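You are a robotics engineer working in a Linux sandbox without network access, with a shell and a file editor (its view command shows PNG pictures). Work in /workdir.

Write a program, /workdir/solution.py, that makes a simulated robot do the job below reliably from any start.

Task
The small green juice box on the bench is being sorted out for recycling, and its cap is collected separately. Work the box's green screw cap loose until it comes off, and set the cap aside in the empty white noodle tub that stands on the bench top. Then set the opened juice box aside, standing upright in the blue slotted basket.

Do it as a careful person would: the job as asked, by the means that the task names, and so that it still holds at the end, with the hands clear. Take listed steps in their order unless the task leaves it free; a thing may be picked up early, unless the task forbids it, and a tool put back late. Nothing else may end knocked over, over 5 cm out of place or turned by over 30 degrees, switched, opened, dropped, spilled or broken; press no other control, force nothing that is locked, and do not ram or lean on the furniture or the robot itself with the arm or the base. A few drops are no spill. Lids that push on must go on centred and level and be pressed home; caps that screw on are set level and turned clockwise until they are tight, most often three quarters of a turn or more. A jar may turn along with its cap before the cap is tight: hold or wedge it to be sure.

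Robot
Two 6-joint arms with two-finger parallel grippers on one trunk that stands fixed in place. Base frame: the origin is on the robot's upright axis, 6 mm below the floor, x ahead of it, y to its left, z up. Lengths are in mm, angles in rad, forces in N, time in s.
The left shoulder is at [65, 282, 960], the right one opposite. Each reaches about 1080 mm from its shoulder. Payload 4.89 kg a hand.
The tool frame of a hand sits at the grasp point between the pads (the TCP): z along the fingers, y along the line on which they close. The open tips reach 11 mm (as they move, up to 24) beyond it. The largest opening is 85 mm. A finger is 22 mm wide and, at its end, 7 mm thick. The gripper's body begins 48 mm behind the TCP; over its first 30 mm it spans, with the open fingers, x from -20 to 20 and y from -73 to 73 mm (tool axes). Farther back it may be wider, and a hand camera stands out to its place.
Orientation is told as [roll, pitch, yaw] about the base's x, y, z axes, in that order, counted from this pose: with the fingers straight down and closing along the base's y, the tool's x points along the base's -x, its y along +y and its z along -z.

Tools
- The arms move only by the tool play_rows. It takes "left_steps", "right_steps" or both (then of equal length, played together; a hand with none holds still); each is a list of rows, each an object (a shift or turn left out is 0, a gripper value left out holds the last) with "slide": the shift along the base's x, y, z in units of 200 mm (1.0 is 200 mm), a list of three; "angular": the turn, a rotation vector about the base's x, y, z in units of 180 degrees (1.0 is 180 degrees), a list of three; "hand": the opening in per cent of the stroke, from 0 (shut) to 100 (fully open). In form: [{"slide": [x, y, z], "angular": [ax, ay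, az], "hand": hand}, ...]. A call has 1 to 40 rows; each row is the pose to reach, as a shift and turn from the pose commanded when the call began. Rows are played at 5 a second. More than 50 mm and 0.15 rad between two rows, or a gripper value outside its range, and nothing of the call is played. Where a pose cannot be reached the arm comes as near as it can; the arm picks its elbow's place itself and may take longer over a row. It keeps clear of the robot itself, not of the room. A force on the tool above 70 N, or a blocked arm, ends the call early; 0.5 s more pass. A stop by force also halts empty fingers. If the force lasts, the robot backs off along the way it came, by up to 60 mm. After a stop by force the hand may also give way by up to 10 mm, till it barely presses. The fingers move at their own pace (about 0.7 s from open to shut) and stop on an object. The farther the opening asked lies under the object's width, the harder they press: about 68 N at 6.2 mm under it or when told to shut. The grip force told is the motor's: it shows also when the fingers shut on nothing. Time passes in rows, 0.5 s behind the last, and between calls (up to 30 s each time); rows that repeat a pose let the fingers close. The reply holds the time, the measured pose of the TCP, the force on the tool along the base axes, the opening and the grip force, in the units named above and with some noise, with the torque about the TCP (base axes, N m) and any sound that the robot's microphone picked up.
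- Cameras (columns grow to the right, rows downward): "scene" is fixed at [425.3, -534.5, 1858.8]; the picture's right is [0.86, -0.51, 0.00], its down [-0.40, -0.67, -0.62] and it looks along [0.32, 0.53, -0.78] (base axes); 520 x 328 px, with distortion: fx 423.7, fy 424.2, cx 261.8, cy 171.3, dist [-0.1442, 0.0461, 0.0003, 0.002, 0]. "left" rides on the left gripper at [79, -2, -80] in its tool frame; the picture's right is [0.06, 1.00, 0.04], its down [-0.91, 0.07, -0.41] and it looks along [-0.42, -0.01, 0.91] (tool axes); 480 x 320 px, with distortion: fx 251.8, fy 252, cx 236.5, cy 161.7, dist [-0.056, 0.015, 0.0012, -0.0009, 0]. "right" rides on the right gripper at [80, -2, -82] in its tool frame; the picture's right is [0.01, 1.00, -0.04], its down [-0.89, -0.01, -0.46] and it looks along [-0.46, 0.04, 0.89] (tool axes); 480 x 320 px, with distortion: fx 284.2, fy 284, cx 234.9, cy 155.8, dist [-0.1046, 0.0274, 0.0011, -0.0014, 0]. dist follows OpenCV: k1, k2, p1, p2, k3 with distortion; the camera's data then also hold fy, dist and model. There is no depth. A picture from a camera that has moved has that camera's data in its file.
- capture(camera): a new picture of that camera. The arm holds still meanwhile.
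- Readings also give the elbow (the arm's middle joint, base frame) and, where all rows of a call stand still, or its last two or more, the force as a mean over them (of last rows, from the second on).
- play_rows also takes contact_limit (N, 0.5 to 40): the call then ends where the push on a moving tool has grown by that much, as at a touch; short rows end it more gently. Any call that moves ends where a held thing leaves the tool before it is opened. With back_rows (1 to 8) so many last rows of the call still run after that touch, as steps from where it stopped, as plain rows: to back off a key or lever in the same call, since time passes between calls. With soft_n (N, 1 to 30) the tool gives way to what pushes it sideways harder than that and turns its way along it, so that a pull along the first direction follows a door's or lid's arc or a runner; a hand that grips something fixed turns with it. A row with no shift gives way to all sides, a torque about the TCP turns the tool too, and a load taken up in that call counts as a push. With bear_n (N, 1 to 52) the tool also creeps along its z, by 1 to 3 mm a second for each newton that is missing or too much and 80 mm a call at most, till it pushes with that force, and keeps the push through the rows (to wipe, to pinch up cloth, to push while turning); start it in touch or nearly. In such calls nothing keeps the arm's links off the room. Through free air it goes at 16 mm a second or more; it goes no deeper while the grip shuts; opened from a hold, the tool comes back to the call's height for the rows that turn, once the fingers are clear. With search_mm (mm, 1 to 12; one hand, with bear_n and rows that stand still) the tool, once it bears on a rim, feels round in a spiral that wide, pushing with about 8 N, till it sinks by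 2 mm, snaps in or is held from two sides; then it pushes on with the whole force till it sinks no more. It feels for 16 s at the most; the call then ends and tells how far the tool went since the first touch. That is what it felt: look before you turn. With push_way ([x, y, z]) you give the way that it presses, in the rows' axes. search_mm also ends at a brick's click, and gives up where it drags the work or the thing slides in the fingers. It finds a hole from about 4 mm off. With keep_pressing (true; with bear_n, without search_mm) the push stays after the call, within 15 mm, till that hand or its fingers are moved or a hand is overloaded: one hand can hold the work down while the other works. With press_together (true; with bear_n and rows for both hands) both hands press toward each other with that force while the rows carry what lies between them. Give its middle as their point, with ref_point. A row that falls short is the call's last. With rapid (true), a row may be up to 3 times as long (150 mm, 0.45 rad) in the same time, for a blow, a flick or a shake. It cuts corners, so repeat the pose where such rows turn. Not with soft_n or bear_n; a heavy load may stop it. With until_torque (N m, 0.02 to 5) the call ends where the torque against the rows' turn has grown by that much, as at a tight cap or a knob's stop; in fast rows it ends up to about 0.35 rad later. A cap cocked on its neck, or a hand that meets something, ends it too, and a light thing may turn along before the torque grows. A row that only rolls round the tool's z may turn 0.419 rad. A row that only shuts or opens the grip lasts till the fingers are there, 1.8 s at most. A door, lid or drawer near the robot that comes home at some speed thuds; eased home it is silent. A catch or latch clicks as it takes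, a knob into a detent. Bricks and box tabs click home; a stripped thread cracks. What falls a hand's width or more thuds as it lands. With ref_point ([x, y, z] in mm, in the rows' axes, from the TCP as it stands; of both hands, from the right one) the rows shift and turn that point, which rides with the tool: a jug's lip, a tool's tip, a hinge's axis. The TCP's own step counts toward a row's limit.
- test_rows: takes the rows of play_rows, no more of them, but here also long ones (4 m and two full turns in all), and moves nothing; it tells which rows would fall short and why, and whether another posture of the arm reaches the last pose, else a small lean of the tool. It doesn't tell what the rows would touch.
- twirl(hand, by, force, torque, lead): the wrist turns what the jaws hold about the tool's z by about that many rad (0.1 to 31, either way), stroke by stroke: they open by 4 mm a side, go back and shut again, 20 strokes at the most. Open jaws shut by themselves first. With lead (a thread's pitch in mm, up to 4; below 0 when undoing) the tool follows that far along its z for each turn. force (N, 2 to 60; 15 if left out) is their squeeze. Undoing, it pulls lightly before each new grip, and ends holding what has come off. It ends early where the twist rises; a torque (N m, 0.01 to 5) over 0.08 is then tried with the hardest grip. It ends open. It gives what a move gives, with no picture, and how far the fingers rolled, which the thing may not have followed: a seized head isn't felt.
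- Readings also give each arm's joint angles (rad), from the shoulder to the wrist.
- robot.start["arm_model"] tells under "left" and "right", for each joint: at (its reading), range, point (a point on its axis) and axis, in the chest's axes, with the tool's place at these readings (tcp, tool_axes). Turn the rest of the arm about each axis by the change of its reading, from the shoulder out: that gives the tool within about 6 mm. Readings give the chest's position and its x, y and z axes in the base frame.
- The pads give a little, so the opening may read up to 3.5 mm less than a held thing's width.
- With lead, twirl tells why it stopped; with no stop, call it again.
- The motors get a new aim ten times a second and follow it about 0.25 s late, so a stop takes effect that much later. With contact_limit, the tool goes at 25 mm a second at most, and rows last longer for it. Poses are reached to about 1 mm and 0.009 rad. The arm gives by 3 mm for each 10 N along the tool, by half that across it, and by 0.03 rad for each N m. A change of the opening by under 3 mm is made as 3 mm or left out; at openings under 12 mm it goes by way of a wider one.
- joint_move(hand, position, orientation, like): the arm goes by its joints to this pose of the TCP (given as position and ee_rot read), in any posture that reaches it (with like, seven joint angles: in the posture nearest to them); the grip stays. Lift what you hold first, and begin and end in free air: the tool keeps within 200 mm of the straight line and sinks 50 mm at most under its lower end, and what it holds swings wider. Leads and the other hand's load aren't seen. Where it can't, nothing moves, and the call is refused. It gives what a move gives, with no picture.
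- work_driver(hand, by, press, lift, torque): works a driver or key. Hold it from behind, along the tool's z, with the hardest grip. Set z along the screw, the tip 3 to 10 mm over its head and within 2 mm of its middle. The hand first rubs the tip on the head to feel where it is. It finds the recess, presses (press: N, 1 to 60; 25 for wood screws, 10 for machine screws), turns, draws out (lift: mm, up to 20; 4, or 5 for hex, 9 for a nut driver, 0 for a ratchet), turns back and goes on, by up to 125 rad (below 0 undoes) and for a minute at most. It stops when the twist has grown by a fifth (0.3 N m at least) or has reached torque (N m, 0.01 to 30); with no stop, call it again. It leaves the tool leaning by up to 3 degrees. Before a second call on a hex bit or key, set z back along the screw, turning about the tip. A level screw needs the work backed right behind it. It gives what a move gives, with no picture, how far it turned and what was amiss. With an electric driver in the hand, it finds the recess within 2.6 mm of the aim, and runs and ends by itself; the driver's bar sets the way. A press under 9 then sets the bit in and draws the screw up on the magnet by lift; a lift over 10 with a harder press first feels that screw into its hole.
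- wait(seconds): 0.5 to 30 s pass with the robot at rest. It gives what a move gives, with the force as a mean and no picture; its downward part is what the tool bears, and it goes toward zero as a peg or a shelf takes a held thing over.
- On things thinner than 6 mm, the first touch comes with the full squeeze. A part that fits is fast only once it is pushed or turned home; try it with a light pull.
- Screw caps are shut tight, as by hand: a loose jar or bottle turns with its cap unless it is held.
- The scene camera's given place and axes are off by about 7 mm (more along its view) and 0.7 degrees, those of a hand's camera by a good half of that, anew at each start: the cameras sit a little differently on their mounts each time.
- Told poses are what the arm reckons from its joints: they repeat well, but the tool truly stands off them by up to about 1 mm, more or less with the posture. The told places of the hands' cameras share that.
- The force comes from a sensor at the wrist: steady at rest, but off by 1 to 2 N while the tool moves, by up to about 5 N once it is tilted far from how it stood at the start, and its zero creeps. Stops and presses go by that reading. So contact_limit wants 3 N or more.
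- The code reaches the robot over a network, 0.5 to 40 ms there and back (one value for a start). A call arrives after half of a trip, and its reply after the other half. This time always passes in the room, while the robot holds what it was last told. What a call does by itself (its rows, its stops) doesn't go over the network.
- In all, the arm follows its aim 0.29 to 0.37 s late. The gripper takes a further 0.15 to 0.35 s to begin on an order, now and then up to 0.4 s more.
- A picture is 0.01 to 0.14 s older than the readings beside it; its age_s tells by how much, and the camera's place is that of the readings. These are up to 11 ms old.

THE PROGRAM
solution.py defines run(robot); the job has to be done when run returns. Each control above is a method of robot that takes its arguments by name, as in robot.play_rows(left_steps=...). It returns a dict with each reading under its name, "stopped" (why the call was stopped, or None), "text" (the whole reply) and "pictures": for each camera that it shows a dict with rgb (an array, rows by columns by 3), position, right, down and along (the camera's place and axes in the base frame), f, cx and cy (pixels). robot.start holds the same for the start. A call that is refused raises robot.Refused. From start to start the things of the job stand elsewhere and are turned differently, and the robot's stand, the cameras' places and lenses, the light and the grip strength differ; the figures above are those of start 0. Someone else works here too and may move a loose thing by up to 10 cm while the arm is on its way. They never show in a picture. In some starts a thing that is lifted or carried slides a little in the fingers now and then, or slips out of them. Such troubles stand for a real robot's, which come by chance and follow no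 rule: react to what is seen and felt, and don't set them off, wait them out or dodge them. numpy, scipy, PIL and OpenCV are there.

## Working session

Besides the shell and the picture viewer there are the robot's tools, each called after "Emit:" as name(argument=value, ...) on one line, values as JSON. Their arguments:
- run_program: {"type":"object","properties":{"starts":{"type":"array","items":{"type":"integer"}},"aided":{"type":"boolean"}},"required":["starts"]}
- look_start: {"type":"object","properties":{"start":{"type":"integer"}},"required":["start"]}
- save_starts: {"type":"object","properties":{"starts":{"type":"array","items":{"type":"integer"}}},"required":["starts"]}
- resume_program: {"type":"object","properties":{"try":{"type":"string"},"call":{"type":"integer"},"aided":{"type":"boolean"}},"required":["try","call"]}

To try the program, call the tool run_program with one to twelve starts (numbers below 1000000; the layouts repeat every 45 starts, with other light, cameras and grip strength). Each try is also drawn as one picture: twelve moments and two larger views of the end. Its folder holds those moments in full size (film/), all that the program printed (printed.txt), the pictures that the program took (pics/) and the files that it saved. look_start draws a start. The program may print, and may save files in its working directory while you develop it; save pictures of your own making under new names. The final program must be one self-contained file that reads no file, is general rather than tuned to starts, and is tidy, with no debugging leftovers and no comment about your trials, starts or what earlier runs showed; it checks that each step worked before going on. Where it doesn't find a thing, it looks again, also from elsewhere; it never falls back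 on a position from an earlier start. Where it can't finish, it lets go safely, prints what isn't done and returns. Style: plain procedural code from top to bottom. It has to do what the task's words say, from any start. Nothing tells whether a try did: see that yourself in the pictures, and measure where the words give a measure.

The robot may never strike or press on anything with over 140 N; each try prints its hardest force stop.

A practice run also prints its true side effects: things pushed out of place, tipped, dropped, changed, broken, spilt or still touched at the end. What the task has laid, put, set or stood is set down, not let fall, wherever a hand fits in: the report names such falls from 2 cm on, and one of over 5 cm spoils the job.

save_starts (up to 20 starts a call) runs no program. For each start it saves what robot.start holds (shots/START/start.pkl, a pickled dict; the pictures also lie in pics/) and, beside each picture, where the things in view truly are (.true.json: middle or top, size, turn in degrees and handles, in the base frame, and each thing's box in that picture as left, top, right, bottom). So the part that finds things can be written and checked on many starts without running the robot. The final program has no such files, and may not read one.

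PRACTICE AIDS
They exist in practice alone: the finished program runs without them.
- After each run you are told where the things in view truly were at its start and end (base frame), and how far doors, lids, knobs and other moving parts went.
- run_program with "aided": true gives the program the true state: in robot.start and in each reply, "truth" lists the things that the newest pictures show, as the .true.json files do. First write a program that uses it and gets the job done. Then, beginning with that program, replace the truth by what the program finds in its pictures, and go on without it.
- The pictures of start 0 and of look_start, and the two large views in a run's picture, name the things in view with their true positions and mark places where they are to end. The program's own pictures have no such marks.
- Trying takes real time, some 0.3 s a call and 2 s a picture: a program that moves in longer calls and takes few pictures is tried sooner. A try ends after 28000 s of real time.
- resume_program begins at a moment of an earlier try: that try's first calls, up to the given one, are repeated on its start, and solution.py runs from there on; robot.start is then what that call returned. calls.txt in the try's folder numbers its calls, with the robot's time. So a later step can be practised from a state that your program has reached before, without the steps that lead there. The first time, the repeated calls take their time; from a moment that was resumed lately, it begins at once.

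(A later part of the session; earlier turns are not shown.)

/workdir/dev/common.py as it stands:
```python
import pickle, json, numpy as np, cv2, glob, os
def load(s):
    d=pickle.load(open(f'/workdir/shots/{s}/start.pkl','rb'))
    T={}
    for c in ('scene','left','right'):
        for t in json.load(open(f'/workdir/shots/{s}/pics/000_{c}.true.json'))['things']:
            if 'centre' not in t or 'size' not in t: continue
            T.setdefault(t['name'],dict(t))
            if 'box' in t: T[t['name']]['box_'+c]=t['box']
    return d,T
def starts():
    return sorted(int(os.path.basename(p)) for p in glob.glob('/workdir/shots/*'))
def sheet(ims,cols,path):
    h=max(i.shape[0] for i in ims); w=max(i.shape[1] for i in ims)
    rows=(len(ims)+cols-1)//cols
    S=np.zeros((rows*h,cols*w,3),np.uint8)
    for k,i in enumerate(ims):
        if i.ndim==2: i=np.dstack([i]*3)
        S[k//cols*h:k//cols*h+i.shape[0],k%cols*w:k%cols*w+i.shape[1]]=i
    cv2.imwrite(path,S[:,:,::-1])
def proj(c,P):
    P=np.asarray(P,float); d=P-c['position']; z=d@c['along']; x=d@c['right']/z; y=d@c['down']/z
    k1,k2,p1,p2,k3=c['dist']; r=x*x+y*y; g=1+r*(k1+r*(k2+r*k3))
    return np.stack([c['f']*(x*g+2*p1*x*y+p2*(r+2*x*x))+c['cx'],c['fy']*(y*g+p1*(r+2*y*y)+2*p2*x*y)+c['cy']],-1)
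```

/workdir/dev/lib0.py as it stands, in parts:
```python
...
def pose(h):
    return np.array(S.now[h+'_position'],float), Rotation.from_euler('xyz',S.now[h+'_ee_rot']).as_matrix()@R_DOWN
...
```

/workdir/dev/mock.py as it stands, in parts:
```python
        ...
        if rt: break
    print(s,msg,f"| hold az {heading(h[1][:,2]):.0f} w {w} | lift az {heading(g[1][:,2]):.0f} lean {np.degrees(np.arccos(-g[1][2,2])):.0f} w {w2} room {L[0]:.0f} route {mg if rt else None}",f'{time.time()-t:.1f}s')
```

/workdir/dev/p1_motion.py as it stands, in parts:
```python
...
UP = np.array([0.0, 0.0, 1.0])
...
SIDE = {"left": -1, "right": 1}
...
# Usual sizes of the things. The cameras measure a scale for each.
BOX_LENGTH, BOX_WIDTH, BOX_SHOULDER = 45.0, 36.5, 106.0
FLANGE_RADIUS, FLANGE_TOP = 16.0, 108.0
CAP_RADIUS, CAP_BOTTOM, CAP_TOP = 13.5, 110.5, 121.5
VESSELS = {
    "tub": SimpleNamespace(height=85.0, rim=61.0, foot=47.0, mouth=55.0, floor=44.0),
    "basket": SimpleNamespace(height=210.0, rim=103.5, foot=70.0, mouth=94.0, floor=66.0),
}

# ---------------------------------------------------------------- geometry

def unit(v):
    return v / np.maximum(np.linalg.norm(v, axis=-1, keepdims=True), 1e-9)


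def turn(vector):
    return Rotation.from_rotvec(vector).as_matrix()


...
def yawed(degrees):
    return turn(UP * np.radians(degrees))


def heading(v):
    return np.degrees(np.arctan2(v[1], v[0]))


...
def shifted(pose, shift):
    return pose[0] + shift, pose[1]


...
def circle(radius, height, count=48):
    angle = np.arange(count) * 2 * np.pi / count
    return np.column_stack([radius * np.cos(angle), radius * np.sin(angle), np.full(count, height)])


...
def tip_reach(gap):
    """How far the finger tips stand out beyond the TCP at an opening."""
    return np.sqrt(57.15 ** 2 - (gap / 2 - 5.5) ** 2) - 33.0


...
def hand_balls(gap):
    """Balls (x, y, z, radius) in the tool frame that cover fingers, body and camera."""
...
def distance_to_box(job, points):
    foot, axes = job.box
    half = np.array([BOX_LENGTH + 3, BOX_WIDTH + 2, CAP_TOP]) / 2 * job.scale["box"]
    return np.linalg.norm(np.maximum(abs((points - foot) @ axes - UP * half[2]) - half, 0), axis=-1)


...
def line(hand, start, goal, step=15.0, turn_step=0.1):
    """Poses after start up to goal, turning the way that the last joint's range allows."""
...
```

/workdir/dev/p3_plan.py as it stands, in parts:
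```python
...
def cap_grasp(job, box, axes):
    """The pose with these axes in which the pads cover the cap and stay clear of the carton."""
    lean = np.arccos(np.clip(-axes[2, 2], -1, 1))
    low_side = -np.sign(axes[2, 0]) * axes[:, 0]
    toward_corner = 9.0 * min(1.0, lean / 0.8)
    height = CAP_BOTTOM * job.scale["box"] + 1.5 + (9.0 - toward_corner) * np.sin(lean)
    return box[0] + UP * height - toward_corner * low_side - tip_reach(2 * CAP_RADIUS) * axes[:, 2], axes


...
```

```bash
cd /workdir/dev; cat > p2_vision.py <<'E'


# ---------------------------------------------------------------- pictures

def project(view, points):
    """Pixels of points. Those far outside the field of view land outside the picture."""
    local = (points - view.eye) @ view.axes
    depth = np.maximum(local[..., 2], 1e-3)
    x, y = np.clip(local[..., 0] / depth, -3, 3), np.clip(local[..., 1] / depth, -3, 3)
    k1, k2, p1, p2, k3 = view.dist
    r2 = np.minimum(x * x + y * y, 2.5)
    gain = 1 + r2 * (k1 + r2 * (k2 + r2 * k3))
    return view.centre + view.focal * np.stack([x * gain + 2 * p1 * x * y + p2 * (r2 + 2 * x * x),
                                                y * gain + 2 * p2 * x * y + p1 * (r2 + 2 * y * y)], axis=-1)


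def sample(image, pixels):
    return ndimage.map_coordinates(image.astype(np.float32, copy=False), [pixels[..., 1], pixels[..., 0]], order=1)


def ramp(value, low, high):
    return np.clip((value - low) / (high - low), 0, 1)


def read_picture(picture):
    """A picture's camera, and maps of brightness and of the job's colours against the grey bench."""
    logs = np.log(cv2.GaussianBlur(picture["rgb"].astype(np.float32), (0, 0), 0.7) + 8)
    light = logs.mean(axis=2)
    tint = logs[..., 1:2] - logs[..., ::2]
    greys = tint[light > np.percentile(light, 40)]
    grey = np.median(greys, axis=0)
    for spread in (0.2, 0.1, 0.06):
        near = np.linalg.norm(greys - grey, axis=1) < spread
        grey = np.median(greys[near], axis=0) if near.any() else grey
    over_red, over_blue = np.moveaxis(tint - grey, -1, 0)
    return SimpleNamespace(
        eye=np.array(picture["position"], float), dist=picture["dist"],
        axes=np.column_stack([picture["right"], picture["down"], picture["along"]]),
        focal=np.array([picture["f"], picture["fy"]]), centre=np.array([picture["cx"], picture["cy"]]),
        seen=np.ones(light.shape, np.float32), light=light, colour=np.hypot(over_red, over_blue),
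        green=ramp(np.minimum(np.minimum(over_red, 1.5 * over_blue), 2.2 * over_red - over_blue), 0.1, 0.55),
        blue=ramp(np.minimum(over_red - over_blue, 0.1 - 2.5 * over_blue), 0.15, 0.5),
        lime=ramp(np.minimum(over_blue - over_red, 2 * over_red), 0.2, 0.4), over_red=over_red)


def hide(view, centres, radii):
    """Mark the part of a picture that balls cover as not seen."""
    depths = (centres - view.eye) @ view.axes[:, 2]
    for pixel, depth, radius in zip(project(view, centres), depths, radii):
        if depth > radius + 3:
            cv2.circle(view.seen, tuple(int(v) for v in pixel), int(1.3 * view.focal[0] * radius / depth + 3), 0, -1)


# ---------------------------------------------------------------- fitting outlines
# A shape is a list of convex parts (corners, shade), drawn in order. The shade is 1 where the map
# that is fitted is high, 0 where it is low like the background, and None where it can be either.

def block(xs, ys, zs):
    return np.array(list(product(xs, ys, zs)), float)


def drum(radius, low, high):
    return np.vstack([circle(radius, low), circle(radius, high)])


def finger_shape(gap):
    half, tip, shape = gap / 2, tip_reach(gap), []
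    for s in (-1, 1):
        shape += [(block((-11, 11), (s * half, s * (half + 6.5)), (tip - 37, tip)), 1),
                  (block((-11, 12), (s * (half + 7), s * (half + 16)), (tip - 37, tip - 3)) * [0, 1, 1] + [11, 0, 0], None),
                  (block((-15, 15), (s * (half - 6), s * (half + 16)), (tip - 45, tip - 33)), None)]
    return shape


def box_shape(eye, capped):
    """The box as seen from a point in its own frame."""
    x, y, top = BOX_LENGTH / 2, BOX_WIDTH / 2, BOX_SHOULDER
    body = [(block((-x, x), (s * y,), (0, top)), 1) for s in (-1, 1) if s * eye[1] > y]
    body += [(block((s * x,), (-y, y), (0, top)), None) for s in (-1, 1) if s * eye[0] > x + 12]
    spout = [(circle(FLANGE_RADIUS, FLANGE_TOP), 0),
             (drum(CAP_RADIUS, CAP_BOTTOM, CAP_TOP - 0.5), 1) if capped else (drum(12, FLANGE_TOP, 118), None)]
    if eye[2] > top:
        return body + [(block((-x, x), (-y, y), (top,)), 1)] + spout
    return spout + body + [(block((-x, x), (-y, y), (0,)), None)] * bool(eye[2] < 0)


def outline(view, shape, pose, scale):
    """Points on a shape's visible edges, in its own frame, and the normals along which the map falls."""
    hulls, edges = [], []
    for corners, _ in shape:
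        pixels = project(view, pose[0] + scale * corners @ pose[1].T)
        order = cv2.convexHull(pixels.astype(np.float32), returnPoints=False)[:, 0]
        ring, loop = pixels[np.append(order, order[0])], corners[np.append(order, order[0])]
        sides = np.diff(ring, axis=0)
        normals = unit(sides[:, ::-1] * [1, -1])
        along = np.append(0, np.cumsum(np.linalg.norm(sides, axis=1)))
        marks = np.arange(1, along[-1], max(2, along[-1] / 150))
        hulls.append((normals, (normals * ring[:-1]).sum(1)))
        edges.append((np.column_stack([np.interp(marks, along, c) for c in loop.T]),
                      normals[np.searchsorted(along, marks) - 1]))
    points, falls = [np.empty((0, 3))], [np.empty((0, 2))]
    for index, ((_, shade), (local, normals)) in enumerate(zip(shape, edges)):
        if shade is None:
            continue
        outside = project(view, pose[0] + scale * local @ pose[1].T) + normals
        keep, behind = sample(view.seen, outside) > 0.99, np.zeros(len(local))
        for other, (hull_normals, limits) in enumerate(hulls):
            depth = (outside @ hull_normals.T - limits).max(axis=1)
            if other > index:
                keep &= depth > 2
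            elif other < index:
                behind[depth < 0] = shade if shape[other][1] is None else shape[other][1]
        keep &= behind != shade
        points.append(local[keep])
        falls.append(normals[keep] * (1 if shade else -1))
    return np.vstack(points), np.vstack(falls)


def find_edges(image, pixels, normals, reach, contrast, either_way):
    """Along each normal: the offset of the clearest edge near by, and whether there is one."""
    steps = np.arange(-reach - 1, reach + 1.1, 0.5)
    profile = sample(image, pixels[:, None] + steps[:, None] * normals[:, None])
    fall, steps = profile[:, :-4] - profile[:, 4:], steps[2:-2]
    fall = abs(fall) if either_way else np.maximum(fall, 0)
    best = np.argmax(np.sqrt(fall) * (1 - 0.5 * (steps / reach) ** 2), axis=1)
    peak = fall[np.arange(len(best)), best]
    weight = np.maximum(fall - 0.6 * peak[:, None], 0) * (abs(steps - steps[best, None]) <= 1.5) + 1e-9
    return (weight * steps).sum(1) / weight.sum(1), peak > contrast


def fit_shape(views, channel, shape_from, pose, scale, leeway, reaches=(8, 4, 2.5), contrast=0.12, either_way=False):
    """Shift, swivel and scale a shape till its edges lie on those in the views.

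    leeway tells by how much x, y, z, yaw (rad) and scale may be off. Returns the pose, the scale,
    the share of the outline that lies on an edge, and how many points of the outline were in view.
    """
    def placed(change):
        return (pose[0] + change[:3], turn(UP * change[3]) @ pose[1]), scale + change[4]

    def pixels(view, local, change):
        (place, axes), size = placed(change)
        return project(view, place + size * local @ axes.T)

    def misses(change):
        return np.concatenate([((pixels(view, local, change) - found) * normals).sum(1)
                               for view, local, normals, found in matches])

    leeway, change, count = np.array(leeway), np.zeros(5), 0
    for reach in reaches:
        matches, count = [], 0
        for view in views:
            now, size = placed(change)
            local, normals = outline(view, shape_from((view.eye - now[0]) @ now[1] / size), now, size)
            at = pixels(view, local, change)
            offsets, good = find_edges(getattr(view, channel), at, normals, reach, contrast, either_way)
            matches.append((view, local[good], normals[good], (at + offsets[:, None] * normals)[good]))
            count += len(local)
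        for _ in range(4):
            miss = misses(change)
            slope = np.column_stack([misses(change + step) - miss for step in np.diag(leeway) * 0.01]) / 0.01
            weight = 1 / (1 + (miss / (0.25 * reach)) ** 2) / 4
            change -= leeway * np.linalg.solve(slope.T @ (weight[:, None] * slope) + np.eye(5),
                                               slope.T @ (weight * miss) + change / leeway)
    return SimpleNamespace(pose=placed(change)[0], scale=placed(change)[1], count=count,
                           support=np.sum(abs(misses(change)) < 1.3) / max(count, 1))
E
cat > vis.py <<'E'
import sys,time
from common import pickle,glob,sheet,json
exec(open('p1_motion.py').read()+open('p2_vision.py').read()+open('p3_plan.py').read())
def data(pat='009'):
    for f in sorted(glob.glob(f'../runs/{pat}_start*/views.pkl'),key=lambda f:int(f.split('start')[1].split('/')[0])):
        V=pickle.load(open(f,'rb')); T={}
        for v in V:
            for t in v.get('truth') or []:
                if t['name']=='blue waste basket': T['basket']=t['top']
                if t['name']=='waste basket' and t['centre'][1]<200: T['basket']=t['centre']
                if t['name']=='juice box': T['boxt']=t
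                if t['name']=='noodle tub': T['tub']=t['centre']
        z=T['z']=T['boxt']['foot_top_z'][0]+.2
        for k in ('tub','basket'): T[k]=np.array([*T[k][:2],z])
        T['box']=(np.array([*T['boxt']['centre'][:2],z]),yawed(T['boxt']['yaw']))
        yield int(f.split('start')[1].split('/')[0]),V,T
def zoom(rgb,pts,c,Z,size=(400,400),col=(255,0,255),gam=.6):
    M=np.array([[Z,0,size[0]/2-Z*c[0]],[0,Z,size[1]/2-Z*c[1]]])
    im=cv2.warpAffine(((rgb/255.)**gam*255).astype(np.uint8),M,size,flags=cv2.INTER_CUBIC)
    for q in pts: cv2.circle(im,tuple(((q-c)*Z+np.array(size)/2).round().astype(int).tolist()),1,col,-1)
    return im
E
cat > t1.py <<'E'
from vis import *
np.set_printoptions(suppress=True,precision=1,linewidth=150)
ims=[]
for s,V,T in data():
    for h in SIDE:
        vs=[]
        for v in V:
            if v['camera']==h:
                w=read_picture(v); p,R=v['tool']; w.eye=(w.eye-p)@R; w.axes=R.T@w.axes; w.dark=-w.light; vs.append(w); gap=v['gap']; rgb=v['rgb']
        sh=finger_shape(85); I=(np.zeros(3),np.eye(3))
        loc,nor=outline(vs[0],sh,I,1)
        G=block(*[np.arange(-7.5,8,1.5)]*3); px=project(vs[0],G[:,None]+loc)
        sc=sum(np.clip(sample(w.light,px+2.5*nor)-sample(w.light,px-2.5*nor),-.4,.4).mean(1) for w in vs[:3])
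        f=fit_shape(vs[:3],'dark',lambda e:sh,(G[sc.argmax()],np.eye(3)),1,[5,5,5,1e-6,1e-6],(4,3,2),.15)
        g=fit_shape(vs[3:],'dark',lambda e:sh,(G[sc.argmax()],np.eye(3)),1,[5,5,5,1e-6,1e-6],(4,3,2),.15)
        print(s,h,f.pose[0],g.pose[0]-f.pose[0],round(f.support,2),f.count,'eye',vs[0].eye-f.pose[0])
        if len(ims)<4:
            k=len(ims)%2*2-1; ims.append(zoom(rgb,project(vs[0],loc+f.pose[0]),project(vs[0],np.array([0,44*k,0])+f.pose[0]),3.2,(360,360),gam=.45))
sheet(ims,4,'../view/a.png')
E
python3 t1.py
```

```text
1 left [ 1.6  8.6 -2.9] [-0.1  0.2  0. ] 0.76 322 eye [ 79.5  -9.1 -80.6]
1 right [10.5  2.7 -4.2] [-0.   0.   0.3] 0.81 340 eye [ 70.4  -5.3 -76.6]
4 left [ 2.8  2.5 -2.5] [-0.1 -0.  -0.1] 0.65 334 eye [ 80.3  -7.6 -77.9]
4 right [-1.3 -2.2  0.9] [0.4 0.  0.6] 0.81 300 eye [ 81.8   7.1 -82. ]
6 left [-1.7 -0.7  4.1] [ 0.6  0.2 -0.1] 0.66 299 eye [ 82.6   2.9 -80.9]
6 right [-0.8 -0.4  1.2] [0.3 0.2 0.4] 0.79 302 eye [ 79.6   6.7 -82.7]
9 left [-1.7  1.7  3.6] [ 0.5  0.  -0. ] 0.75 283 eye [ 84.5  -3.7 -84.9]
9 right [ 1.5  2.3 -2.1] [ 0.7 -0.3 -0.1] 0.79 312 eye [ 81.    1.2 -74.8]
13 left [-3.4  0.   0.9] [-0.   0.3  0.2] 0.71 336 eye [ 80.6   6.5 -78.4]
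13 right [1.6 1.1 2.1] [-0.1 -0.3  0.2] 0.77 315 eye [ 78.6  -0.2 -82.9]
14 left [-2.9 -4.4  2. ] [0.2 0.1 0. ] 0.68 325 eye [ 81.5   4.1 -82.1]
14 right [1.2 1.1 1.9] [-0.   0.2  0.1] 0.81 318 eye [ 75.8   2.8 -79.5]
16 left [-0.1  0.9  6.7] [ 0.1 -0.2  0.2] 0.7 301 eye [ 82.9   0.3 -88.6]
16 right [ 2.   4.4 -1. ] [0.2 0.1 0.1] 0.78 345 eye [ 73.7   1.1 -77.8]
18 left [-3.4 -1.9 -1.2] [0.1 0.1 0.3] 0.66 303 eye [ 76.4   0.  -77.2]
18 right [ 3.2  2.  -4.4] [0.3 0.  0.6] 0.77 310 eye [ 75.9  -0.5 -77.3]
20 left [-7.4 -1.4  3.7] [0.1 0.1 0.4] 0.7 229 eye [ 88.5  -4.3 -86.1]
20 right [ 1.1  0.7 -0.1] [ 0.1 -0.1 -0.1] 0.78 287 eye [ 82.   -4.  -80.4]
23 left [ 1.1 -1.5  3.3] [-0.1  0.3 -0. ] 0.72 323 eye [ 81.7   0.6 -82.7]
23 right [-0.1  2.6 -3.1] [-0.2 -0.2  0.1] 0.78 328 eye [ 80.9  -4.9 -77.2]
26 left [-3.5  0.6  6.5] [0.1 0.2 0.1] 0.7 306 eye [ 76.8  -4.  -84.5]
26 right [ 3.7 -0.5 -0.3] [-0.  -0.   0.1] 0.78 339 eye [ 78.9  -0.8 -81.8]
29 left [-4.6  2.8 -3.1] [ 0.3  0.1 -0.3] 0.66 318 eye [ 83.2   1.4 -73.8]
29 right [ 0.2  4.1 -5.3] [ 0.  -0.2 -0.1] 0.82 345 eye [ 84.4  -1.8 -76. ]
```

View /workdir/view/a.png

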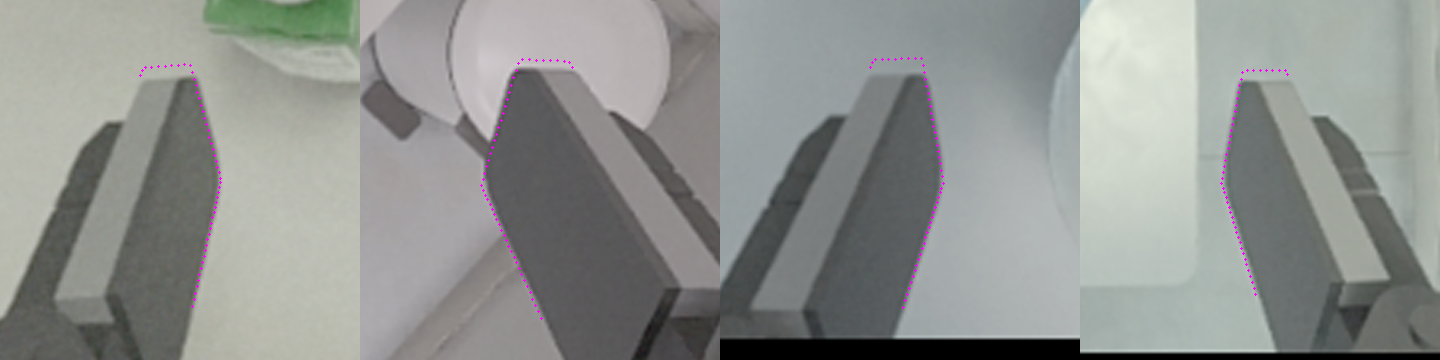

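```bash
cd /workdir/dev; sed -i 's/support=np.sum(abs(misses(change)) < 1.3) \/ max(count, 1))/support=np.sum(1 - ramp(abs(misses(change)), 0.5, 2)) \/ max(count, 1))/' p2_vision.py; cat > t1.py <<'E'
from vis import *
np.set_printoptions(suppress=True,precision=2,linewidth=150)
def shp(a):
    wx,tl,th,dz=a; out=[]
    for s in (-1,1):
        B=block((-wx,wx),(s*42.5,s*(42.5+th)),(-26,11)); B[:,1]+=s*tl*(11-B[:,2])/37; B[:,2]+=dz*(abs(B[:,1])>46)
        out+=[(B,1),(block((wx,),(s*(42.5+th-.5),s*58),(-26,9.5)),None),(block((-15,15),(s*36,s*58),(-34,-22)),None)]
    return out
C=[]
for s,V,T in data():
    for h in SIDE:
        vs=[]
        for v in V:
            if v['camera']==h:
                w=read_picture(v); p,R=v['tool']; w.eye=(w.eye-p)@R; w.axes=R.T@w.axes; vs.append(w)
        w.dark=-np.mean([np.exp(v.light-np.median(v.light)) for v in vs],0)
        sh=shp((10.3,0,6.5,0)); loc,nor=outline(w,sh,(np.zeros(3),np.eye(3)),1)
        G=block(*[np.arange(-13.5,14,1.5)]*3); px=project(w,G[:,None]+loc)
        sc=np.clip(sample(w.dark,px-2.5*nor)-sample(w.dark,px+2.5*nor),-.4,.4).mean(1)
        C.append([w,G[sc.argmax()]])
a=np.array([10.3,0,6.5,0])
for it in range(4):
    M=[]
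    for c in C:
        w=c[0]; f=fit_shape([w],'dark',lambda e:shp(a),(c[1],np.eye(3)),1,[5,5,5,1e-6,1e-6],(6,5,4),.1); c[1]=f.pose[0]
        loc,nor=outline(w,shp(a),f.pose,1); at=project(w,loc+c[1]); o,g=find_edges(w.dark,at,nor,5,.1,False); M.append((w,loc[g],nor[g],(at+o[:,None]*nor)[g],c[1],f.support))
    def res(x):
        d=x[:4]; out=[]
        for (w,loc,nor,tg,c,_),t in zip(M,x[4:].reshape(-1,3)):
            L=loc.copy(); s=np.sign(L[:,1]); fr=np.clip((abs(L[:,1])-42.5-a[1]*(11-L[:,2])/37)/a[2],0,1)
            L[:,0]*=1+d[0]/a[0]; L[:,1]+=s*(d[1]*(11-L[:,2])/37+fr*d[2]); L[:,2]+=fr*d[3]
            out.append(((project(w,L+c+t)-tg)*nor).sum(1))
        return np.concatenate(out+[d*[.1,.1,50,.1]])
    r=least_squares(res,np.zeros(4+3*len(M)),loss='soft_l1',f_scale=.5); a=a+r.x[:4]
    print(a,np.median(abs(r.fun)),np.mean([m[5] for m in M]),np.mean([c[1] for c in C],0))
print(np.mean([c[1] for c in C[::2]],0),np.mean([c[1] for c in C[1::2]],0),[round(m[5],2) for m in M])
E
python3 t1.py
```

```text
[ 9.51 -0.32  6.5   0.09] 0.17768816923796216 0.8768673951933437 [-1.13  1.14 -0.11]
[ 9.43 -0.47  6.5   0.04] 0.19158094626379477 0.9589024021501703 [-1.36  1.14  0.39]
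[ 9.42 -0.49  6.51  0.04] 0.1935665228713332 0.9629850508532707 [-1.32  1.14  0.42]
[ 9.41 -0.5   6.51  0.06] 0.19434496336079238 0.9633466539271062 [-1.31  1.14  0.43]
[-3.24  0.75  1.79] [ 0.61  1.53 -0.94] [np.float64(0.93), np.float64(0.96), np.float64(0.93), np.float64(0.96), np.float64(0.96), np.float64(0.98), np.float64(0.99), np.float64(0.98), np.float64(0.9), np.float64(0.97), np.float64(0.99), np.float64(0.98), np.float64(0.99), np.float64(0.94), np.float64(0.99), np.float64(0.95), np.float64(0.95), np.float64(0.98), np.float64(0.98), np.float64(0.97), np.float64(0.96), np.float64(0.97), np.float64(0.93), np.float64(0.98)]
```

```bash
cd /workdir/dev; python3 - <<'E'
s=open('p2_vision.py').read()
a=s.index('def finger_shape'); b=s.index('def box_shape')
s=s[:a]+'''def finger_shape(_eye):
    """The pads of the fully open hand, in the tool frame."""
    pad = block((-9.4, 9.4), (42.5, 49), (-26, 11))
    pad[:, 1] -= 0.5 * (pad[:, 2] < 0)
    parts = [(pad, 1), (block((9.4,), (48.5, 58), (-26, 9.5)), None), (block((-15, 15), (36, 58), (-34, -22)), None)]
    return [(corners * [1, s, 1], shade) for s in (-1, 1) for corners, shade in parts]


def tub_shape(_eye):
    return [(circle(VESSELS["tub"].rim, VESSELS["tub"].height), 1)]


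def basket_shape(_eye):
    size = VESSELS["basket"]
    return [(np.vstack([circle(size.foot, 2), circle(size.mouth, size.height - 10)]), 1),
            (drum(size.rim, size.height - 9, size.height - 3), 1)]


'''+s[b:]
s=s.replace("def box_shape(eye, capped):","def box_shape(eye, capped=True):")
s=s.replace('''def find_edges(''','''def best_shift(views, channel, shape_from, pose, scale, shifts):
    """Of many shifts of a pose, the one at which the shape's outline has most contrast: (contrast, pose)."""
    total, count = np.zeros(len(shifts)), 20
    for view in views:
        local, normals = outline(view, shape_from((view.eye - pose[0]) @ pose[1] / scale), pose, scale)
        pixels, image = project(view, pose[0] + shifts[:, None] + scale * local @ pose[1].T), getattr(view, channel)
        total += np.clip(sample(image, pixels - 2 * normals) - sample(image, pixels + 2 * normals), -0.5, 0.5).sum(1)
        count += len(local)
    return total.max() / count, shifted(pose, shifts[total.argmax()])


def find_edges(''')
s=s.replace(''',
        lime=ramp(np.minimum(over_blue - over_red, 2 * over_red), 0.2, 0.4), over_red=over_red)''',')')
s+='''

def fit_box(job, views, guess, leeway, capped=True):
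    """The standing box near a guessed foot point, at any yaw."""
    def shape_from(eye):
        return box_shape(eye, capped)

    shifts, scale = block(np.arange(-15, 16, 2.5), np.arange(-15, 16, 2.5), (0,)), job.scale["box"]
    trials = [best_shift(views, "green", shape_from, (guess, yawed(yaw)), scale, shifts) for yaw in range(-90, 90, 10)]
    best = max(trials, key=lambda trial: trial[0])[1]
    fits = [fit_shape(views, "green", shape_from, (best[0], yawed(angle) @ best[1]), scale, leeway, (5, 3, 2.5))
            for angle in (0, 90)]
    return max(fits, key=lambda fit: fit.support)


def fit_vessel(job, name, views, guess, leeway):
    pose, scale = (guess, np.eye(3)), job.scale[name]
    if name == "tub":
        return fit_shape(views, "light", tub_shape, pose, scale, leeway, (7, 4, 3), contrast=0.03, either_way=True)
    return fit_shape(views, "blue", basket_shape, pose, scale, leeway, (16, 8, 4, 3))


# ---------------------------------------------------------------- searching the bench from above

def bench_grid(low, high, cell):
    x, y = np.meshgrid(np.arange(low[0], high[0], cell), np.arange(low[1], high[1], cell), indexing="ij")
    return np.stack([x, y, 0 * x], axis=-1).astype(float)


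def disc_mean(image, radius):
    size = 2 * int(radius) + 1
    disc = cv2.getStructuringElement(cv2.MORPH_ELLIPSE, (size, size)).astype(np.float32)
    return cv2.filter2D(image.astype(np.float32), -1, disc / disc.sum())


def peaks(score, grid, least, spacing, count):
    """The grid points of the highest separate peaks of a score."""
    score, found = score.copy(), []
    while len(found) < count and score.max() > least:
        found.append(grid[np.unravel_index(score.argmax(), score.shape)])
        score[np.linalg.norm(grid - found[-1], axis=-1) < spacing] = -np.inf
    return found


def basket_guesses(job, views, low, high):
    grid, size = bench_grid(low, high, 5) + UP * job.bench, VESSELS["basket"]
    blue, seen = 0, 0.3
    for view, (height, radius) in product(views, ((0, size.foot), (size.height, size.rim))):
        pixels = project(view, grid + UP * height)
        blue = blue + disc_mean(sample(view.blue * view.seen, pixels), radius / 5)
        seen = seen + disc_mean(sample(view.seen, pixels), radius / 5)
    return peaks(blue / seen, grid, 0.3, 100, 2)


def tub_guesses(job, views, low, high):
    """Places where edges at the height of the tub's rim form a ring of its size."""
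    cell, size, scale = 2.5, VESSELS["tub"], job.scale["tub"]
    grid = bench_grid(low, high, cell) + UP * job.bench
    offsets = bench_grid((-75, -75), (76, 76), cell) @ [1, 1j, 0]
    ring = np.exp(-0.5 * ((abs(offsets) - size.rim * scale) / 2) ** 2)
    kernel = ring / ring.sum() * np.exp(2j * np.angle(offsets))
    total, weight = 0, 0.4
    for view in views:
        pixels = project(view, grid + UP * size.height * scale)
        seen = ndimage.minimum_filter(sample(view.seen * (disc_mean(view.blue, 3) < 0.6), pixels), 3)
        along_x, along_y = np.gradient(sample(view.light, pixels))
        edges = seen * (along_x + 1j * along_y) ** 2 / (along_x ** 2 + along_y ** 2 + 0.025 ** 2)
        score = cv2.filter2D(edges.real.copy(), -1, kernel.real.copy()) + cv2.filter2D(edges.imag.copy(), -1, kernel.imag.copy())
        total = total + ndimage.gaussian_filter(ndimage.maximum_filter(score, 3), 0.7)
        weight = weight + cv2.filter2D(seen, -1, abs(kernel))
    return peaks(total / weight, grid, 0.1, 40, 3)


def green_guesses(job, views, low, high, height, radius):
    """Places where the views agree on a small green patch at a height."""
    grid = bench_grid(low, high, 3) + UP * job.bench
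    least, count = 1, 0
    for view in views:
        pixels = project(view, grid + UP * height)
        seen = disc_mean(sample(view.seen * (disc_mean(view.blue, 3) < 0.35), pixels), radius / 3) > 0.8
        least = np.minimum(least, np.where(seen, disc_mean(sample(view.green, pixels), radius / 3), 1))
        count = count + seen
    least = least * np.minimum(count / min(len(views), 2), 1) ** 0.5
    return peaks(least - disc_mean(least, radius), grid, 0.12, 2 * radius, 5)


def find_thing(job, name, views, low, high, leeway):
    """The best fit of the box, the tub or the basket inside a rectangle of the bench, or None."""
    if name == "box":
        guesses = green_guesses(job, views, low, high, FLANGE_TOP * job.scale["box"], 20)
        fits = [fit_box(job, views, guess, leeway, job.capped) for guess in guesses]
    else:
        guesses = (tub_guesses if name == "tub" else basket_guesses)(job, views, low, high)
        fits = [fit_vessel(job, name, views, guess, leeway) for guess in guesses]
    job.fits = fits
    return max((fit for fit in fits if fit.count > 40 and fit.support > LEAST_SUPPORT[name]),
               key=lambda fit: fit.support * fit.count / (fit.count + 30), default=None)


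def find_front_edge(job, views):
    """The bench's front edge as (slope, x at y = 0)."""
    grid = bench_grid((520, -120), (820, 520), 2.5) + UP * job.bench
    total, weight = 0, 0.5
    for view in views:
        pixels = project(view, grid)
        seen = ndimage.minimum_filter(sample(view.seen, pixels), 5)
        steps = sum(abs(np.gradient(sample(image, pixels), axis=0)) for image in (view.light, view.colour))
        total, weight = total + seen * ndimage.maximum_filter1d(ramp(steps, 0.02, 0.08), 3, axis=0), weight + seen
    lines = block(np.arange(-0.3, 0.3, 0.005), np.arange(530, 810, 2.5), (0,))
    rows = (lines[:, :1] * grid[0, :, 1] + lines[:, 1:2] - grid[0, 0, 0]) / 2.5
    columns = np.broadcast_to(np.arange(grid.shape[1]), rows.shape)
    return lines[ndimage.map_coordinates(total / weight, [rows, columns], order=1).mean(1).argmax(), :2]


def map_clutter(job, views):
    """Distances to whatever else stands on the bench: what no view can see the bare bench through."""
    cell, origin = 10.0, np.array([560.0, -400.0, job.bench + 5])
    cells = origin + cell * np.moveaxis(np.indices((70, 120, 42)), 0, -1)
    known = [job.place[name] + job.scale[name] * np.vstack([circle(size.foot + 9, 0), circle(size.rim + 6, size.height)])
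             for name, size in VESSELS.items()]
    known.append(job.box[0] + block((-31, 31), (-27, 27), (-3, 125)) @ job.box[1].T)
    bare, covered = 0, 0
    for view in views:
        seen = view.seen.copy()
        for corners in known:
            cv2.fillConvexPoly(seen, cv2.convexHull(project(view, corners).astype(np.int32)), 0)
        smooth = cv2.GaussianBlur(view.light, (0, 0), 1)
        rough = disc_mean(abs(smooth - cv2.GaussianBlur(smooth, (0, 0), 3)), 3)
        busy = (view.colour > 0.28) | (rough > 0.035) | (view.light < np.median(view.light) - 0.8)
        pixels = project(view, cells[:, :, :25])
        seen, busy = sample(seen, pixels) > 0.9, sample(ndimage.binary_closing(busy, iterations=2), pixels) > 0.5
        bare, covered = bare + (seen & ~busy), covered + (seen & busy)
    solid = np.zeros(cells.shape[:3], bool)
    solid[:, :, :25] = (bare == 0) & (covered >= 2)
    solid &= (cells[..., 0] > np.polyval(job.edge, cells[..., 1]) + 30) & (distance_to_box(job, cells) > 12)
    labels, count = ndimage.label(solid)
    standing = np.isin(np.arange(count + 1), labels[:, :, :2]) & (np.bincount(labels.ravel()) > 5)
    solid &= standing[labels]
    solid[-1, :, 0] = True
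    return SimpleNamespace(origin=origin, cell=cell, distance=cell * (ndimage.distance_transform_edt(~solid) - 0.3))


# ---------------------------------------------------------------- the hand cameras

def calibrate(job, hand, views):
    """Find where a hand's camera truly sits from where it sees the hand's own open fingers."""
    place, axes = views[0].tool
    own = SimpleNamespace(**vars(views[0]))
    own.eye, own.axes = (own.eye - place) @ axes, axes.T @ own.axes
    own.dark = -np.mean([np.exp(view.light - np.median(view.light)) for view in views], axis=0)
    steps = np.arange(-15, 15.1, 1.25)
    _, pose = best_shift([own], "dark", finger_shape, (np.zeros(3), np.eye(3)), 1, block(steps, steps, steps[::2]))
    fit = fit_shape([own], "dark", finger_shape, pose, 1, (5, 5, 5, 1e-6, 1e-6), (6, 4, 3), contrast=0.1)
    job.mount[hand] = own.eye - fit.pose[0] * (fit.support > 0.6), own.axes[:, 2]
    job.cal = fit


def settle(job, hand, view, load=None):
    """Put a view's camera where it truly is, and mask what the robot and its load cover."""
    place, axes = view.tool
    view.eye = place + axes @ job.mount[hand][0]
    balls = hand_balls(view.gap)
    balls = np.vstack([balls[balls[:, 0] < 40]] + ([] if load is None else [load]))
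    hide(view, place + balls[:, :3] @ axes.T, balls[:, 3])
    return view
'''
open('p2_vision.py','w').write(s)
s=open('p1_motion.py').read()
s=s.replace('''}


# ---------------------------------------------------------------- geometry''','''}
# The share of a fitted outline that must lie on edges for the thing to count as seen.
LEAST_SUPPORT = {"box": 0.5, "tub": 0.45, "basket": 0.45}


# ---------------------------------------------------------------- geometry''')
open('p1_motion.py','w').write(s)
E
cat >> vis.py <<'E'
def prep(V):
    job=SimpleNamespace(bench=760.,place={},scale=dict(box=1,tub=1,basket=1),box=None,clutter=None,mount={},capped=True)
    W=[]
    for v in V:
        if v['camera']=='scene': continue
        w=read_picture(v); w.tool=v['tool']; w.gap=v['gap']; w.hand=v['camera']; w.tag=v['tag']; w.rgb=v['rgb']; W.append(w)
    for h in SIDE:
        calibrate(job,h,[w for w in W if w.hand==h and w.tag=='survey'])
        if job.cal.support<.8: print('cal',h,job.cal.support)
    for w in W: settle(job,w.hand,w)
    return job,W
np.set_printoptions(suppress=True,precision=1,linewidth=170)
def dyaw(a,b): return (heading(a[1][:,0])-heading(b[1][:,0])+90)%180-90
E
cat > t2.py <<'E'
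from vis import *
ims=[]
for s,V,T in data():
    t=time.time(); job,W=prep(V); S=[w for w in W if w.tag=='survey']; out=f'{s:2d}'
    for n in ('basket','tub','box'):
        f=find_thing(job,n,S,(600,-380),(1200,760),(20,20,20 if n=='basket' else 4,.2 if n=='box' else 1e-6,.03))
        if not f: out+=f' {n} NONE {[round(float(f.support),2) for f in job.fits]}'; continue
        if n=='basket': job.bench=f.pose[0][2]
        if n=='box': job.box=f.pose
        else: job.place[n]=f.pose[0]
        out+=f" | {f.pose[0]-(T[n][0] if n=='box' else T[n])} {f.scale:.2f} {[round(float(f.support),2) for f in job.fits]}"
    job.edge=find_front_edge(job,S)
    if job.box is not None and len(job.place)==2:
        c=map_clutter(job,S); H=((c.distance<0)*np.arange(1,43)).max(2)
        g=bench_grid((560,-400),(1260,800),2.5)+UP*job.bench; A=[]
        for w in S:
            px=project(w,g); A.append(np.where(sample(w.seen,px)[...,None]>.9,np.dstack([sample(w.rgb[...,k],px) for k in range(3)]),np.nan))
        im=np.nan_to_num(np.nanmedian(A,0)).astype(np.uint8); Hh=np.kron(H,np.ones((4,4)))
        im[Hh>0]=(.4*im+.6*cv2.applyColorMap((Hh*10).astype(np.uint8),cv2.COLORMAP_JET)[...,::-1])[Hh>0]
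        cv2.line(im,(0,int((np.polyval(job.edge,-400)-560)/2.5)),(480,int((np.polyval(job.edge,800)-560)/2.5)),(255,0,255)); cv2.putText(im,str(s),(5,270),0,.6,(255,255,0),2); ims.append(im)
    print(out,job.box is not None and round(dyaw(job.box,T['box'])),f'{time.time()-t:.1f}s')
sheet(ims,3,'../view/a.png')
E
python3 t2.py 2>&1 | grep -v -i -E "nan"
```

```text
 1 | [-0.2 -0.   6.9] 0.98 [0.73, 0.18] | [ 2.1  0.  -0.8] 1.01 [0.8, 0.45, 0.51] | [-0.6 -0.   3.5] 0.95 [0.55] 3 1.8s
 4 | [0.5 1.8 4. ] 0.99 [0.8, 0.16] | [ 0.3  1.9 -4.1] 1.01 [0.7, 0.49, 0.4] box NONE [0.44] False 1.3s
 6 | [ 1.8 -0.8  4.2] 0.99 [0.75, 0.16] | [ 1.3 -0.3  2.5] 0.99 [0.8, 0.55, 0.49] box NONE [0.49] False 1.3s
 9 | [1.  0.9 5.2] 0.98 [0.7, 0.11] | [ 3.6  0.1 -2.2] 1.01 [0.73, 0.48, 0.3] box NONE [0.05] False 1.2s
13 | [0.7 0.7 0.7] 0.99 [0.72, 0.15] | [ 0.7  3.2 -2.4] 1.01 [0.73, 0.54, 0.52] box NONE [0.2, 0.08, 0.18, 0.1, 0.38] False 2.0s
14 | [ 0.7 -0.1  3.6] 0.99 [0.83, 0.13] | [ 1.9  2.8 -6. ] 1.01 [0.81, 0.48, 0.51] box NONE [0.47] False 1.3s
16 | [ 1.8 -1.7  1.7] 0.99 [0.64, 0.12] | [ 0.9  1.6 -6.6] 1.02 [0.52, 0.6, 0.47] box NONE [0.34, 0.07, 0.19] False 1.8s
18 | [1.5 1.5 1.7] 0.99 [0.74, 0.12] | [ 3.   2.5 -1.1] 1.00 [0.83, 0.46, 0.53] box NONE [0.31] False 1.2s
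20 | [ 1.4 -0.4  3.4] 0.99 [0.72, 0.14] | [ 3.2  1.  -2.1] 1.01 [0.71, 0.54, 0.52] box NONE [0.45, 0.06] False 1.5s
23 | [ 0.8 -0.6  3.8] 0.99 [0.7, 0.15] | [ 1.7  1.7 -3.4] 1.02 [0.55, 0.47, 0.51] box NONE [0.32] False 1.3s
26 | [ 4.4 -1.2 -2.6] 1.00 [0.66, 0.19] | [ 5.9  0.7 -5.4] 1.00 [0.8, 0.51, 0.52] box NONE [0.44] False 1.3s
29 | [ 1.6 -1.   1.2] 0.99 [0.64, 0.14] | [ 0.7  1.8 -2.4] 1.01 [0.8, 0.5, 0.49] box NONE [0.48, 0.03, 0.08] False 1.7s
```

View /workdir/view/a.png

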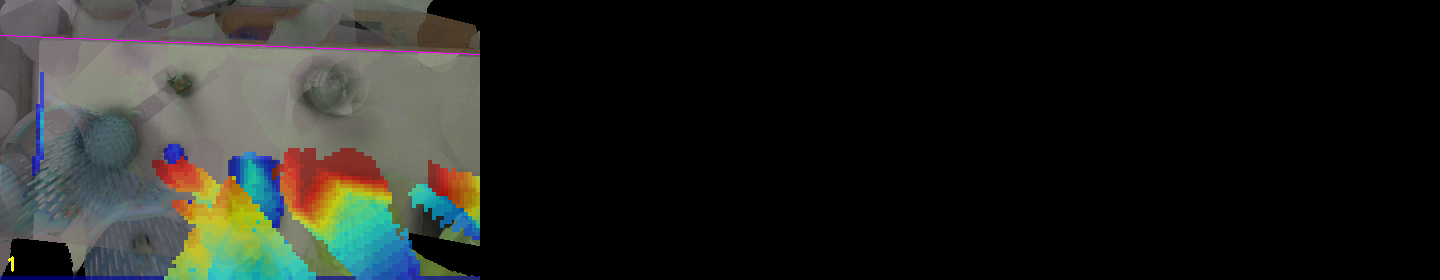

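```bash
cd /workdir/dev; cat > t3.py <<'E'
from vis import *
ims=[];im2=[]
for s,V,T in data():
    job,W=prep(V); job.bench=T['z']+2
    for h in SIDE:
        S=[w for w in W if w.tag=='box' and w.hand==h]
        if not S: continue
        f=fit_box(job,S,T['box'][0]+[3,3,2],(20,20,6,.2,.03)); e=f.pose[0]-T['box'][0]+UP*110*(f.scale-1)
        if len(sys.argv)>1: print(s,h[0],e,e@S[0].tool[1],f'{f.scale:.3f} {f.support:.2f}',f.count,round(dyaw(f.pose,T['box']),1))
        if (s,h) in ((1,'left'),(4,'right'),(14,'left'),(16,'right')):
            w=S[0]; loc,nor=outline(w,box_shape((w.eye-f.pose[0])@f.pose[1]),f.pose,f.scale); px=project(w,f.pose[0]+f.scale*loc@f.pose[1].T); c=project(w,f.pose[0]+UP*95)
            ims.append(zoom(w.rgb,px,c,4,(380,380))); im2.append(zoom(np.dstack([w.green*255]*3),px,c,4,(380,380),gam=1))
sheet(ims+im2,4,'../view/a.png')
E
python3 t3.py
```

```text
(no output)
```

View /workdir/view/a.png

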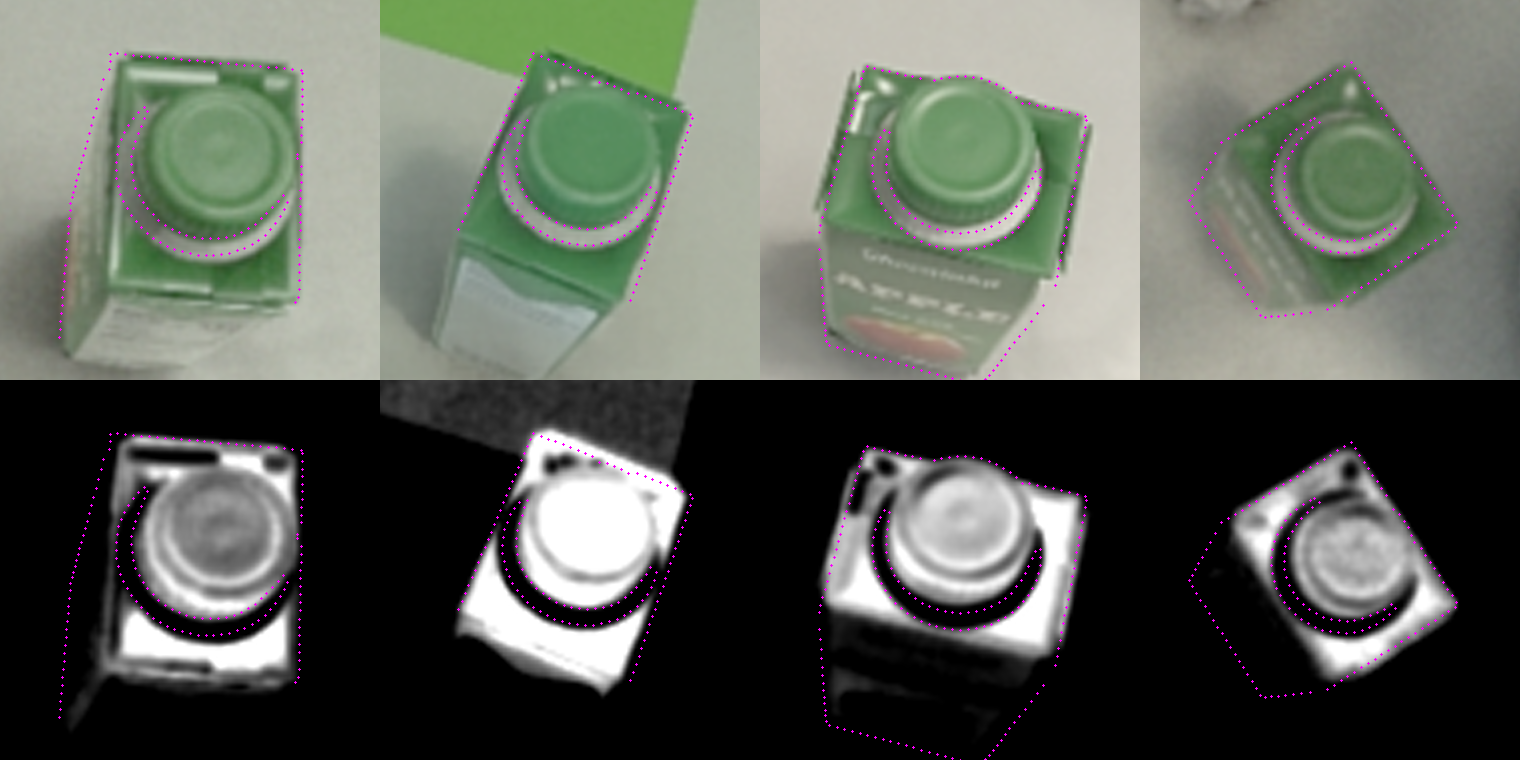

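```bash
cd /workdir/dev; python3 - <<'E'
s=open('p2_vision.py').read()
a=s.index('def box_shape'); b=s.index('def outline')
s=s[:a]+'''def box_shape(eye, capped=True):
    """The box as seen from a point in its own frame. Its glossy sides look grey at a grazing angle."""
    x, y, top = BOX_LENGTH / 2, BOX_EDGE_WIDTH / 2, BOX_SHOULDER
    sight = unit(eye - UP * top / 2)
    body = [(block((-x, x), (s * y,), (0, top)), 1 if s * sight[1] > 0.55 else None)
            for s in (-1, 1) if s * sight[1] > 0.35]
    body += [(block((s * x,), (-y, y), (0, top)), None) for s in (-1, 1) if s * sight[0] > 0.35]
    spout = [(circle(FLANGE_RADIUS, FLANGE_TOP), 0),
             (drum(CAP_RADIUS, CAP_BOTTOM, CAP_TOP - CT), 1) if capped else (drum(12, FLANGE_TOP, 118), None)]
    if eye[2] > top:
        return body + [(block((-x, x), (-y, y), (top,)), 1)] + spout
    return spout + body + [(block((-x, x), (-y, y), (0,)), None)] * bool(eye[2] < 0)


'''+s[b:]
s=s.replace("2.2 * over_red - over_blue), 0.1, 0.55)","2.2 * over_red - over_blue), 0.05, 0.6)")
open('p2_vision.py','w').write(s)
s=open('p1_motion.py').read()
s=s.replace("BOX_LENGTH, BOX_WIDTH, BOX_SHOULDER = 45.0, 36.5, 106.0","BOX_LENGTH, BOX_WIDTH, BOX_EDGE_WIDTH, BOX_SHOULDER = 45.0, 36.5, 32.0, 106.0")
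open('p1_motion.py','w').write(s)
E
cat > t4.py <<'E'
import vis
from vis import *
vis.CT=1.; vis.CAP_RADIUS=12.8
D=[]
for s,V,T in data():
    job,W=prep(V)
    for h in SIDE:
        S=[w for w in W if w.tag=='box' and w.hand==h]
        if S and s!=13:
            for w in S: w.rgb=w.blue=w.colour=w.light=None
            D.append((s,h,S,T))
def ev(): return [fit_shape(S,'green',box_shape,T['box'],1,(20,20,6,.2,1e-6),(5,3,2.5)) for s,h,S,T in D]
for it in range(3):
    for n,st in [('BOX_LENGTH',.6),('BOX_EDGE_WIDTH',.6),('FLANGE_RADIUS',.3),('CAP_RADIUS',.3),('FLANGE_TOP',1),('BOX_SHOULDER',1),('CT',1)]:
        v=getattr(vis,n); y=[]
        for d in (-1,0,1): setattr(vis,n,v+d*st); y.append(np.mean([f.support for f in ev()]))
        c=y[0]+y[2]-2*y[1]; d=np.clip((y[0]-y[2])/(2*c),-1,1) if c<0 else np.argmax(y)-1
        setattr(vis,n,v+d*st)
        if it==2: print(n,round(v+d*st,2),round(max(y),3))
E=[]
for (s,h,S,T),f in zip(D,ev()):
    e=f.pose[0]-T['box'][0]; E.append([*e,*(e@S[0].tool[1]),dyaw(f.pose,T['box']),f.support*100])
    g=fit_shape(S,'green',box_shape,f.pose,1,(20,20,6,.2,.03),(3,2.5)); E[-1]+=[g.pose[0][2]-T['z']+110*(g.scale-1),100*g.scale]
E=np.array(E); print(E.mean(0),E.std(0),E.min(0),E.max(0),sep='\n')
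E
python3 t4.py
```

```text
BOX_LENGTH 46.8 0.846
BOX_EDGE_WIDTH 33.3 0.846
FLANGE_RADIUS 16.62 0.845
CAP_RADIUS 12.88 0.845
FLANGE_TOP 107.02 0.845
BOX_SHOULDER 106.3 0.845
CT 1.73 0.846
[  1.1  -0.1  -0.6   0.7  -0.3   1.3   0.   84.6  -0.7 100. ]
[0.6 1.1 1.1 0.8 0.8 0.8 0.5 6.5 1.4 0.7]
[-0.4 -1.9 -2.8 -0.7 -2.3 -0.2 -1.  67.2 -4.1 98.9]
[  2.1   2.6   1.3   2.2   1.    3.4   1.   90.8   1.7 102. ]
```

```bash
cd /workdir/dev; python3 - <<'E'
s=open('p1_motion.py').read()
a=s.index('BOX_LENGTH, BOX_WIDTH'); b=s.index('VESSELS')
s=s[:a]+'''BOX_LENGTH, BOX_WIDTH, BOX_EDGE_WIDTH, BOX_SHOULDER = 46.8, 36.5, 33.3, 105.7
FLANGE_RADIUS, FLANGE_TOP = 16.6, 106.5
CAP_WIDTH, CAP_BOTTOM, CAP_TOP = 27.0, 110.5, 121.5
'''+s[b:]
open('p1_motion.py','w').write(s)
s=open('p2_vision.py').read()
s=s.replace("drum(CAP_RADIUS, CAP_BOTTOM, CAP_TOP - CT)","drum(CAP_WIDTH / 2 - 0.6, CAP_BOTTOM - 0.6, CAP_TOP - 2.3)")
open('p2_vision.py','w').write(s)
s=open('p3_plan.py').read()
s=s.replace("2 * CAP_RADIUS","CAP_WIDTH")
open('p3_plan.py','w').write(s)
E
cat > t4.py <<'E'
import vis
from vis import *
D={'tub':[],'basket':[]}; ims=[]
for s,V,T in data():
    job,W=prep(V)
    for n in D: D[n].append((s,[w for w in W if w.tag==n],T))
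for n in D:
    for lee in (1e-6,.03):
        E=[]
        for s,S,T in D[n]:
            f=fit_vessel(job,n,S,T[n]+[3,-2,2],(20,20,6,1e-6,lee)); e=f.pose[0]-T[n]+UP*VESSELS[n].height*(f.scale-1)
            E.append([*e,*(e@S[0].tool[1]),100*f.support,100*f.scale])
            if lee>.01 and s in (1,16,20):
                w=S[0]; z=VESSELS[n]; P=np.vstack([circle(z.rim,z.height-(5 if n=='basket' else 0)),circle(z.mouth,z.height),circle(z.floor,4)])
                ims.append(zoom(w.rgb,project(w,f.pose[0]+f.scale*P),project(w,f.pose[0]+UP*z.height),2.3,(460,460)))
        E=np.array(E); print(n,lee,E.mean(0),E.std(0),E.min(0),E.max(0),sep='\n')
sheet(ims,3,'../view/a.png')
E
python3 t4.py
```

```text
tub
1e-06
[  1.7   0.2   0.5   1.7  -0.8  -0.1  85.9 100. ]
[0.5 0.8 1.  0.6 0.7 0.9 4.  0. ]
[  0.9  -1.2  -2.4   0.5  -1.8  -1.   75.8 100. ]
[  2.5   1.6   1.5   2.7   0.4   2.4  91.9 100. ]
tub
0.03
[  1.6   0.2  -0.3   1.3  -0.8   0.6  86.6 100.5]
[0.5 0.8 1.  0.8 0.7 0.9 5.  0.5]
[ 0.5 -1.2 -1.6 -0.2 -1.8 -0.8 73.3 99.4]
[  2.6   1.6   1.5   2.7   0.4   1.6  92.  101.4]
basket
1e-06
[  1.3   0.4  -0.6   0.9   0.    1.5  95.1 100. ]
[0.9 1.3 0.7 0.9 1.2 0.4 6.2 0. ]
[  0.1  -2.   -2.3  -0.7  -1.6   0.8  76.6 100. ]
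[  3.6   2.8   0.8   3.    2.3   2.2  99.5 100. ]
basket
0.03
[ 1.2  0.3  0.5  1.3  0.   0.4 96.9 99.6]
[1.3 1.2 1.2 0.8 1.2 1.6 4.7 0.5]
[-0.1 -2.  -1.8 -0.2 -1.5 -1.7 83.3 98.9]
[  4.8   2.5   2.2   2.6   2.2   4.5  99.9 101.1]
```

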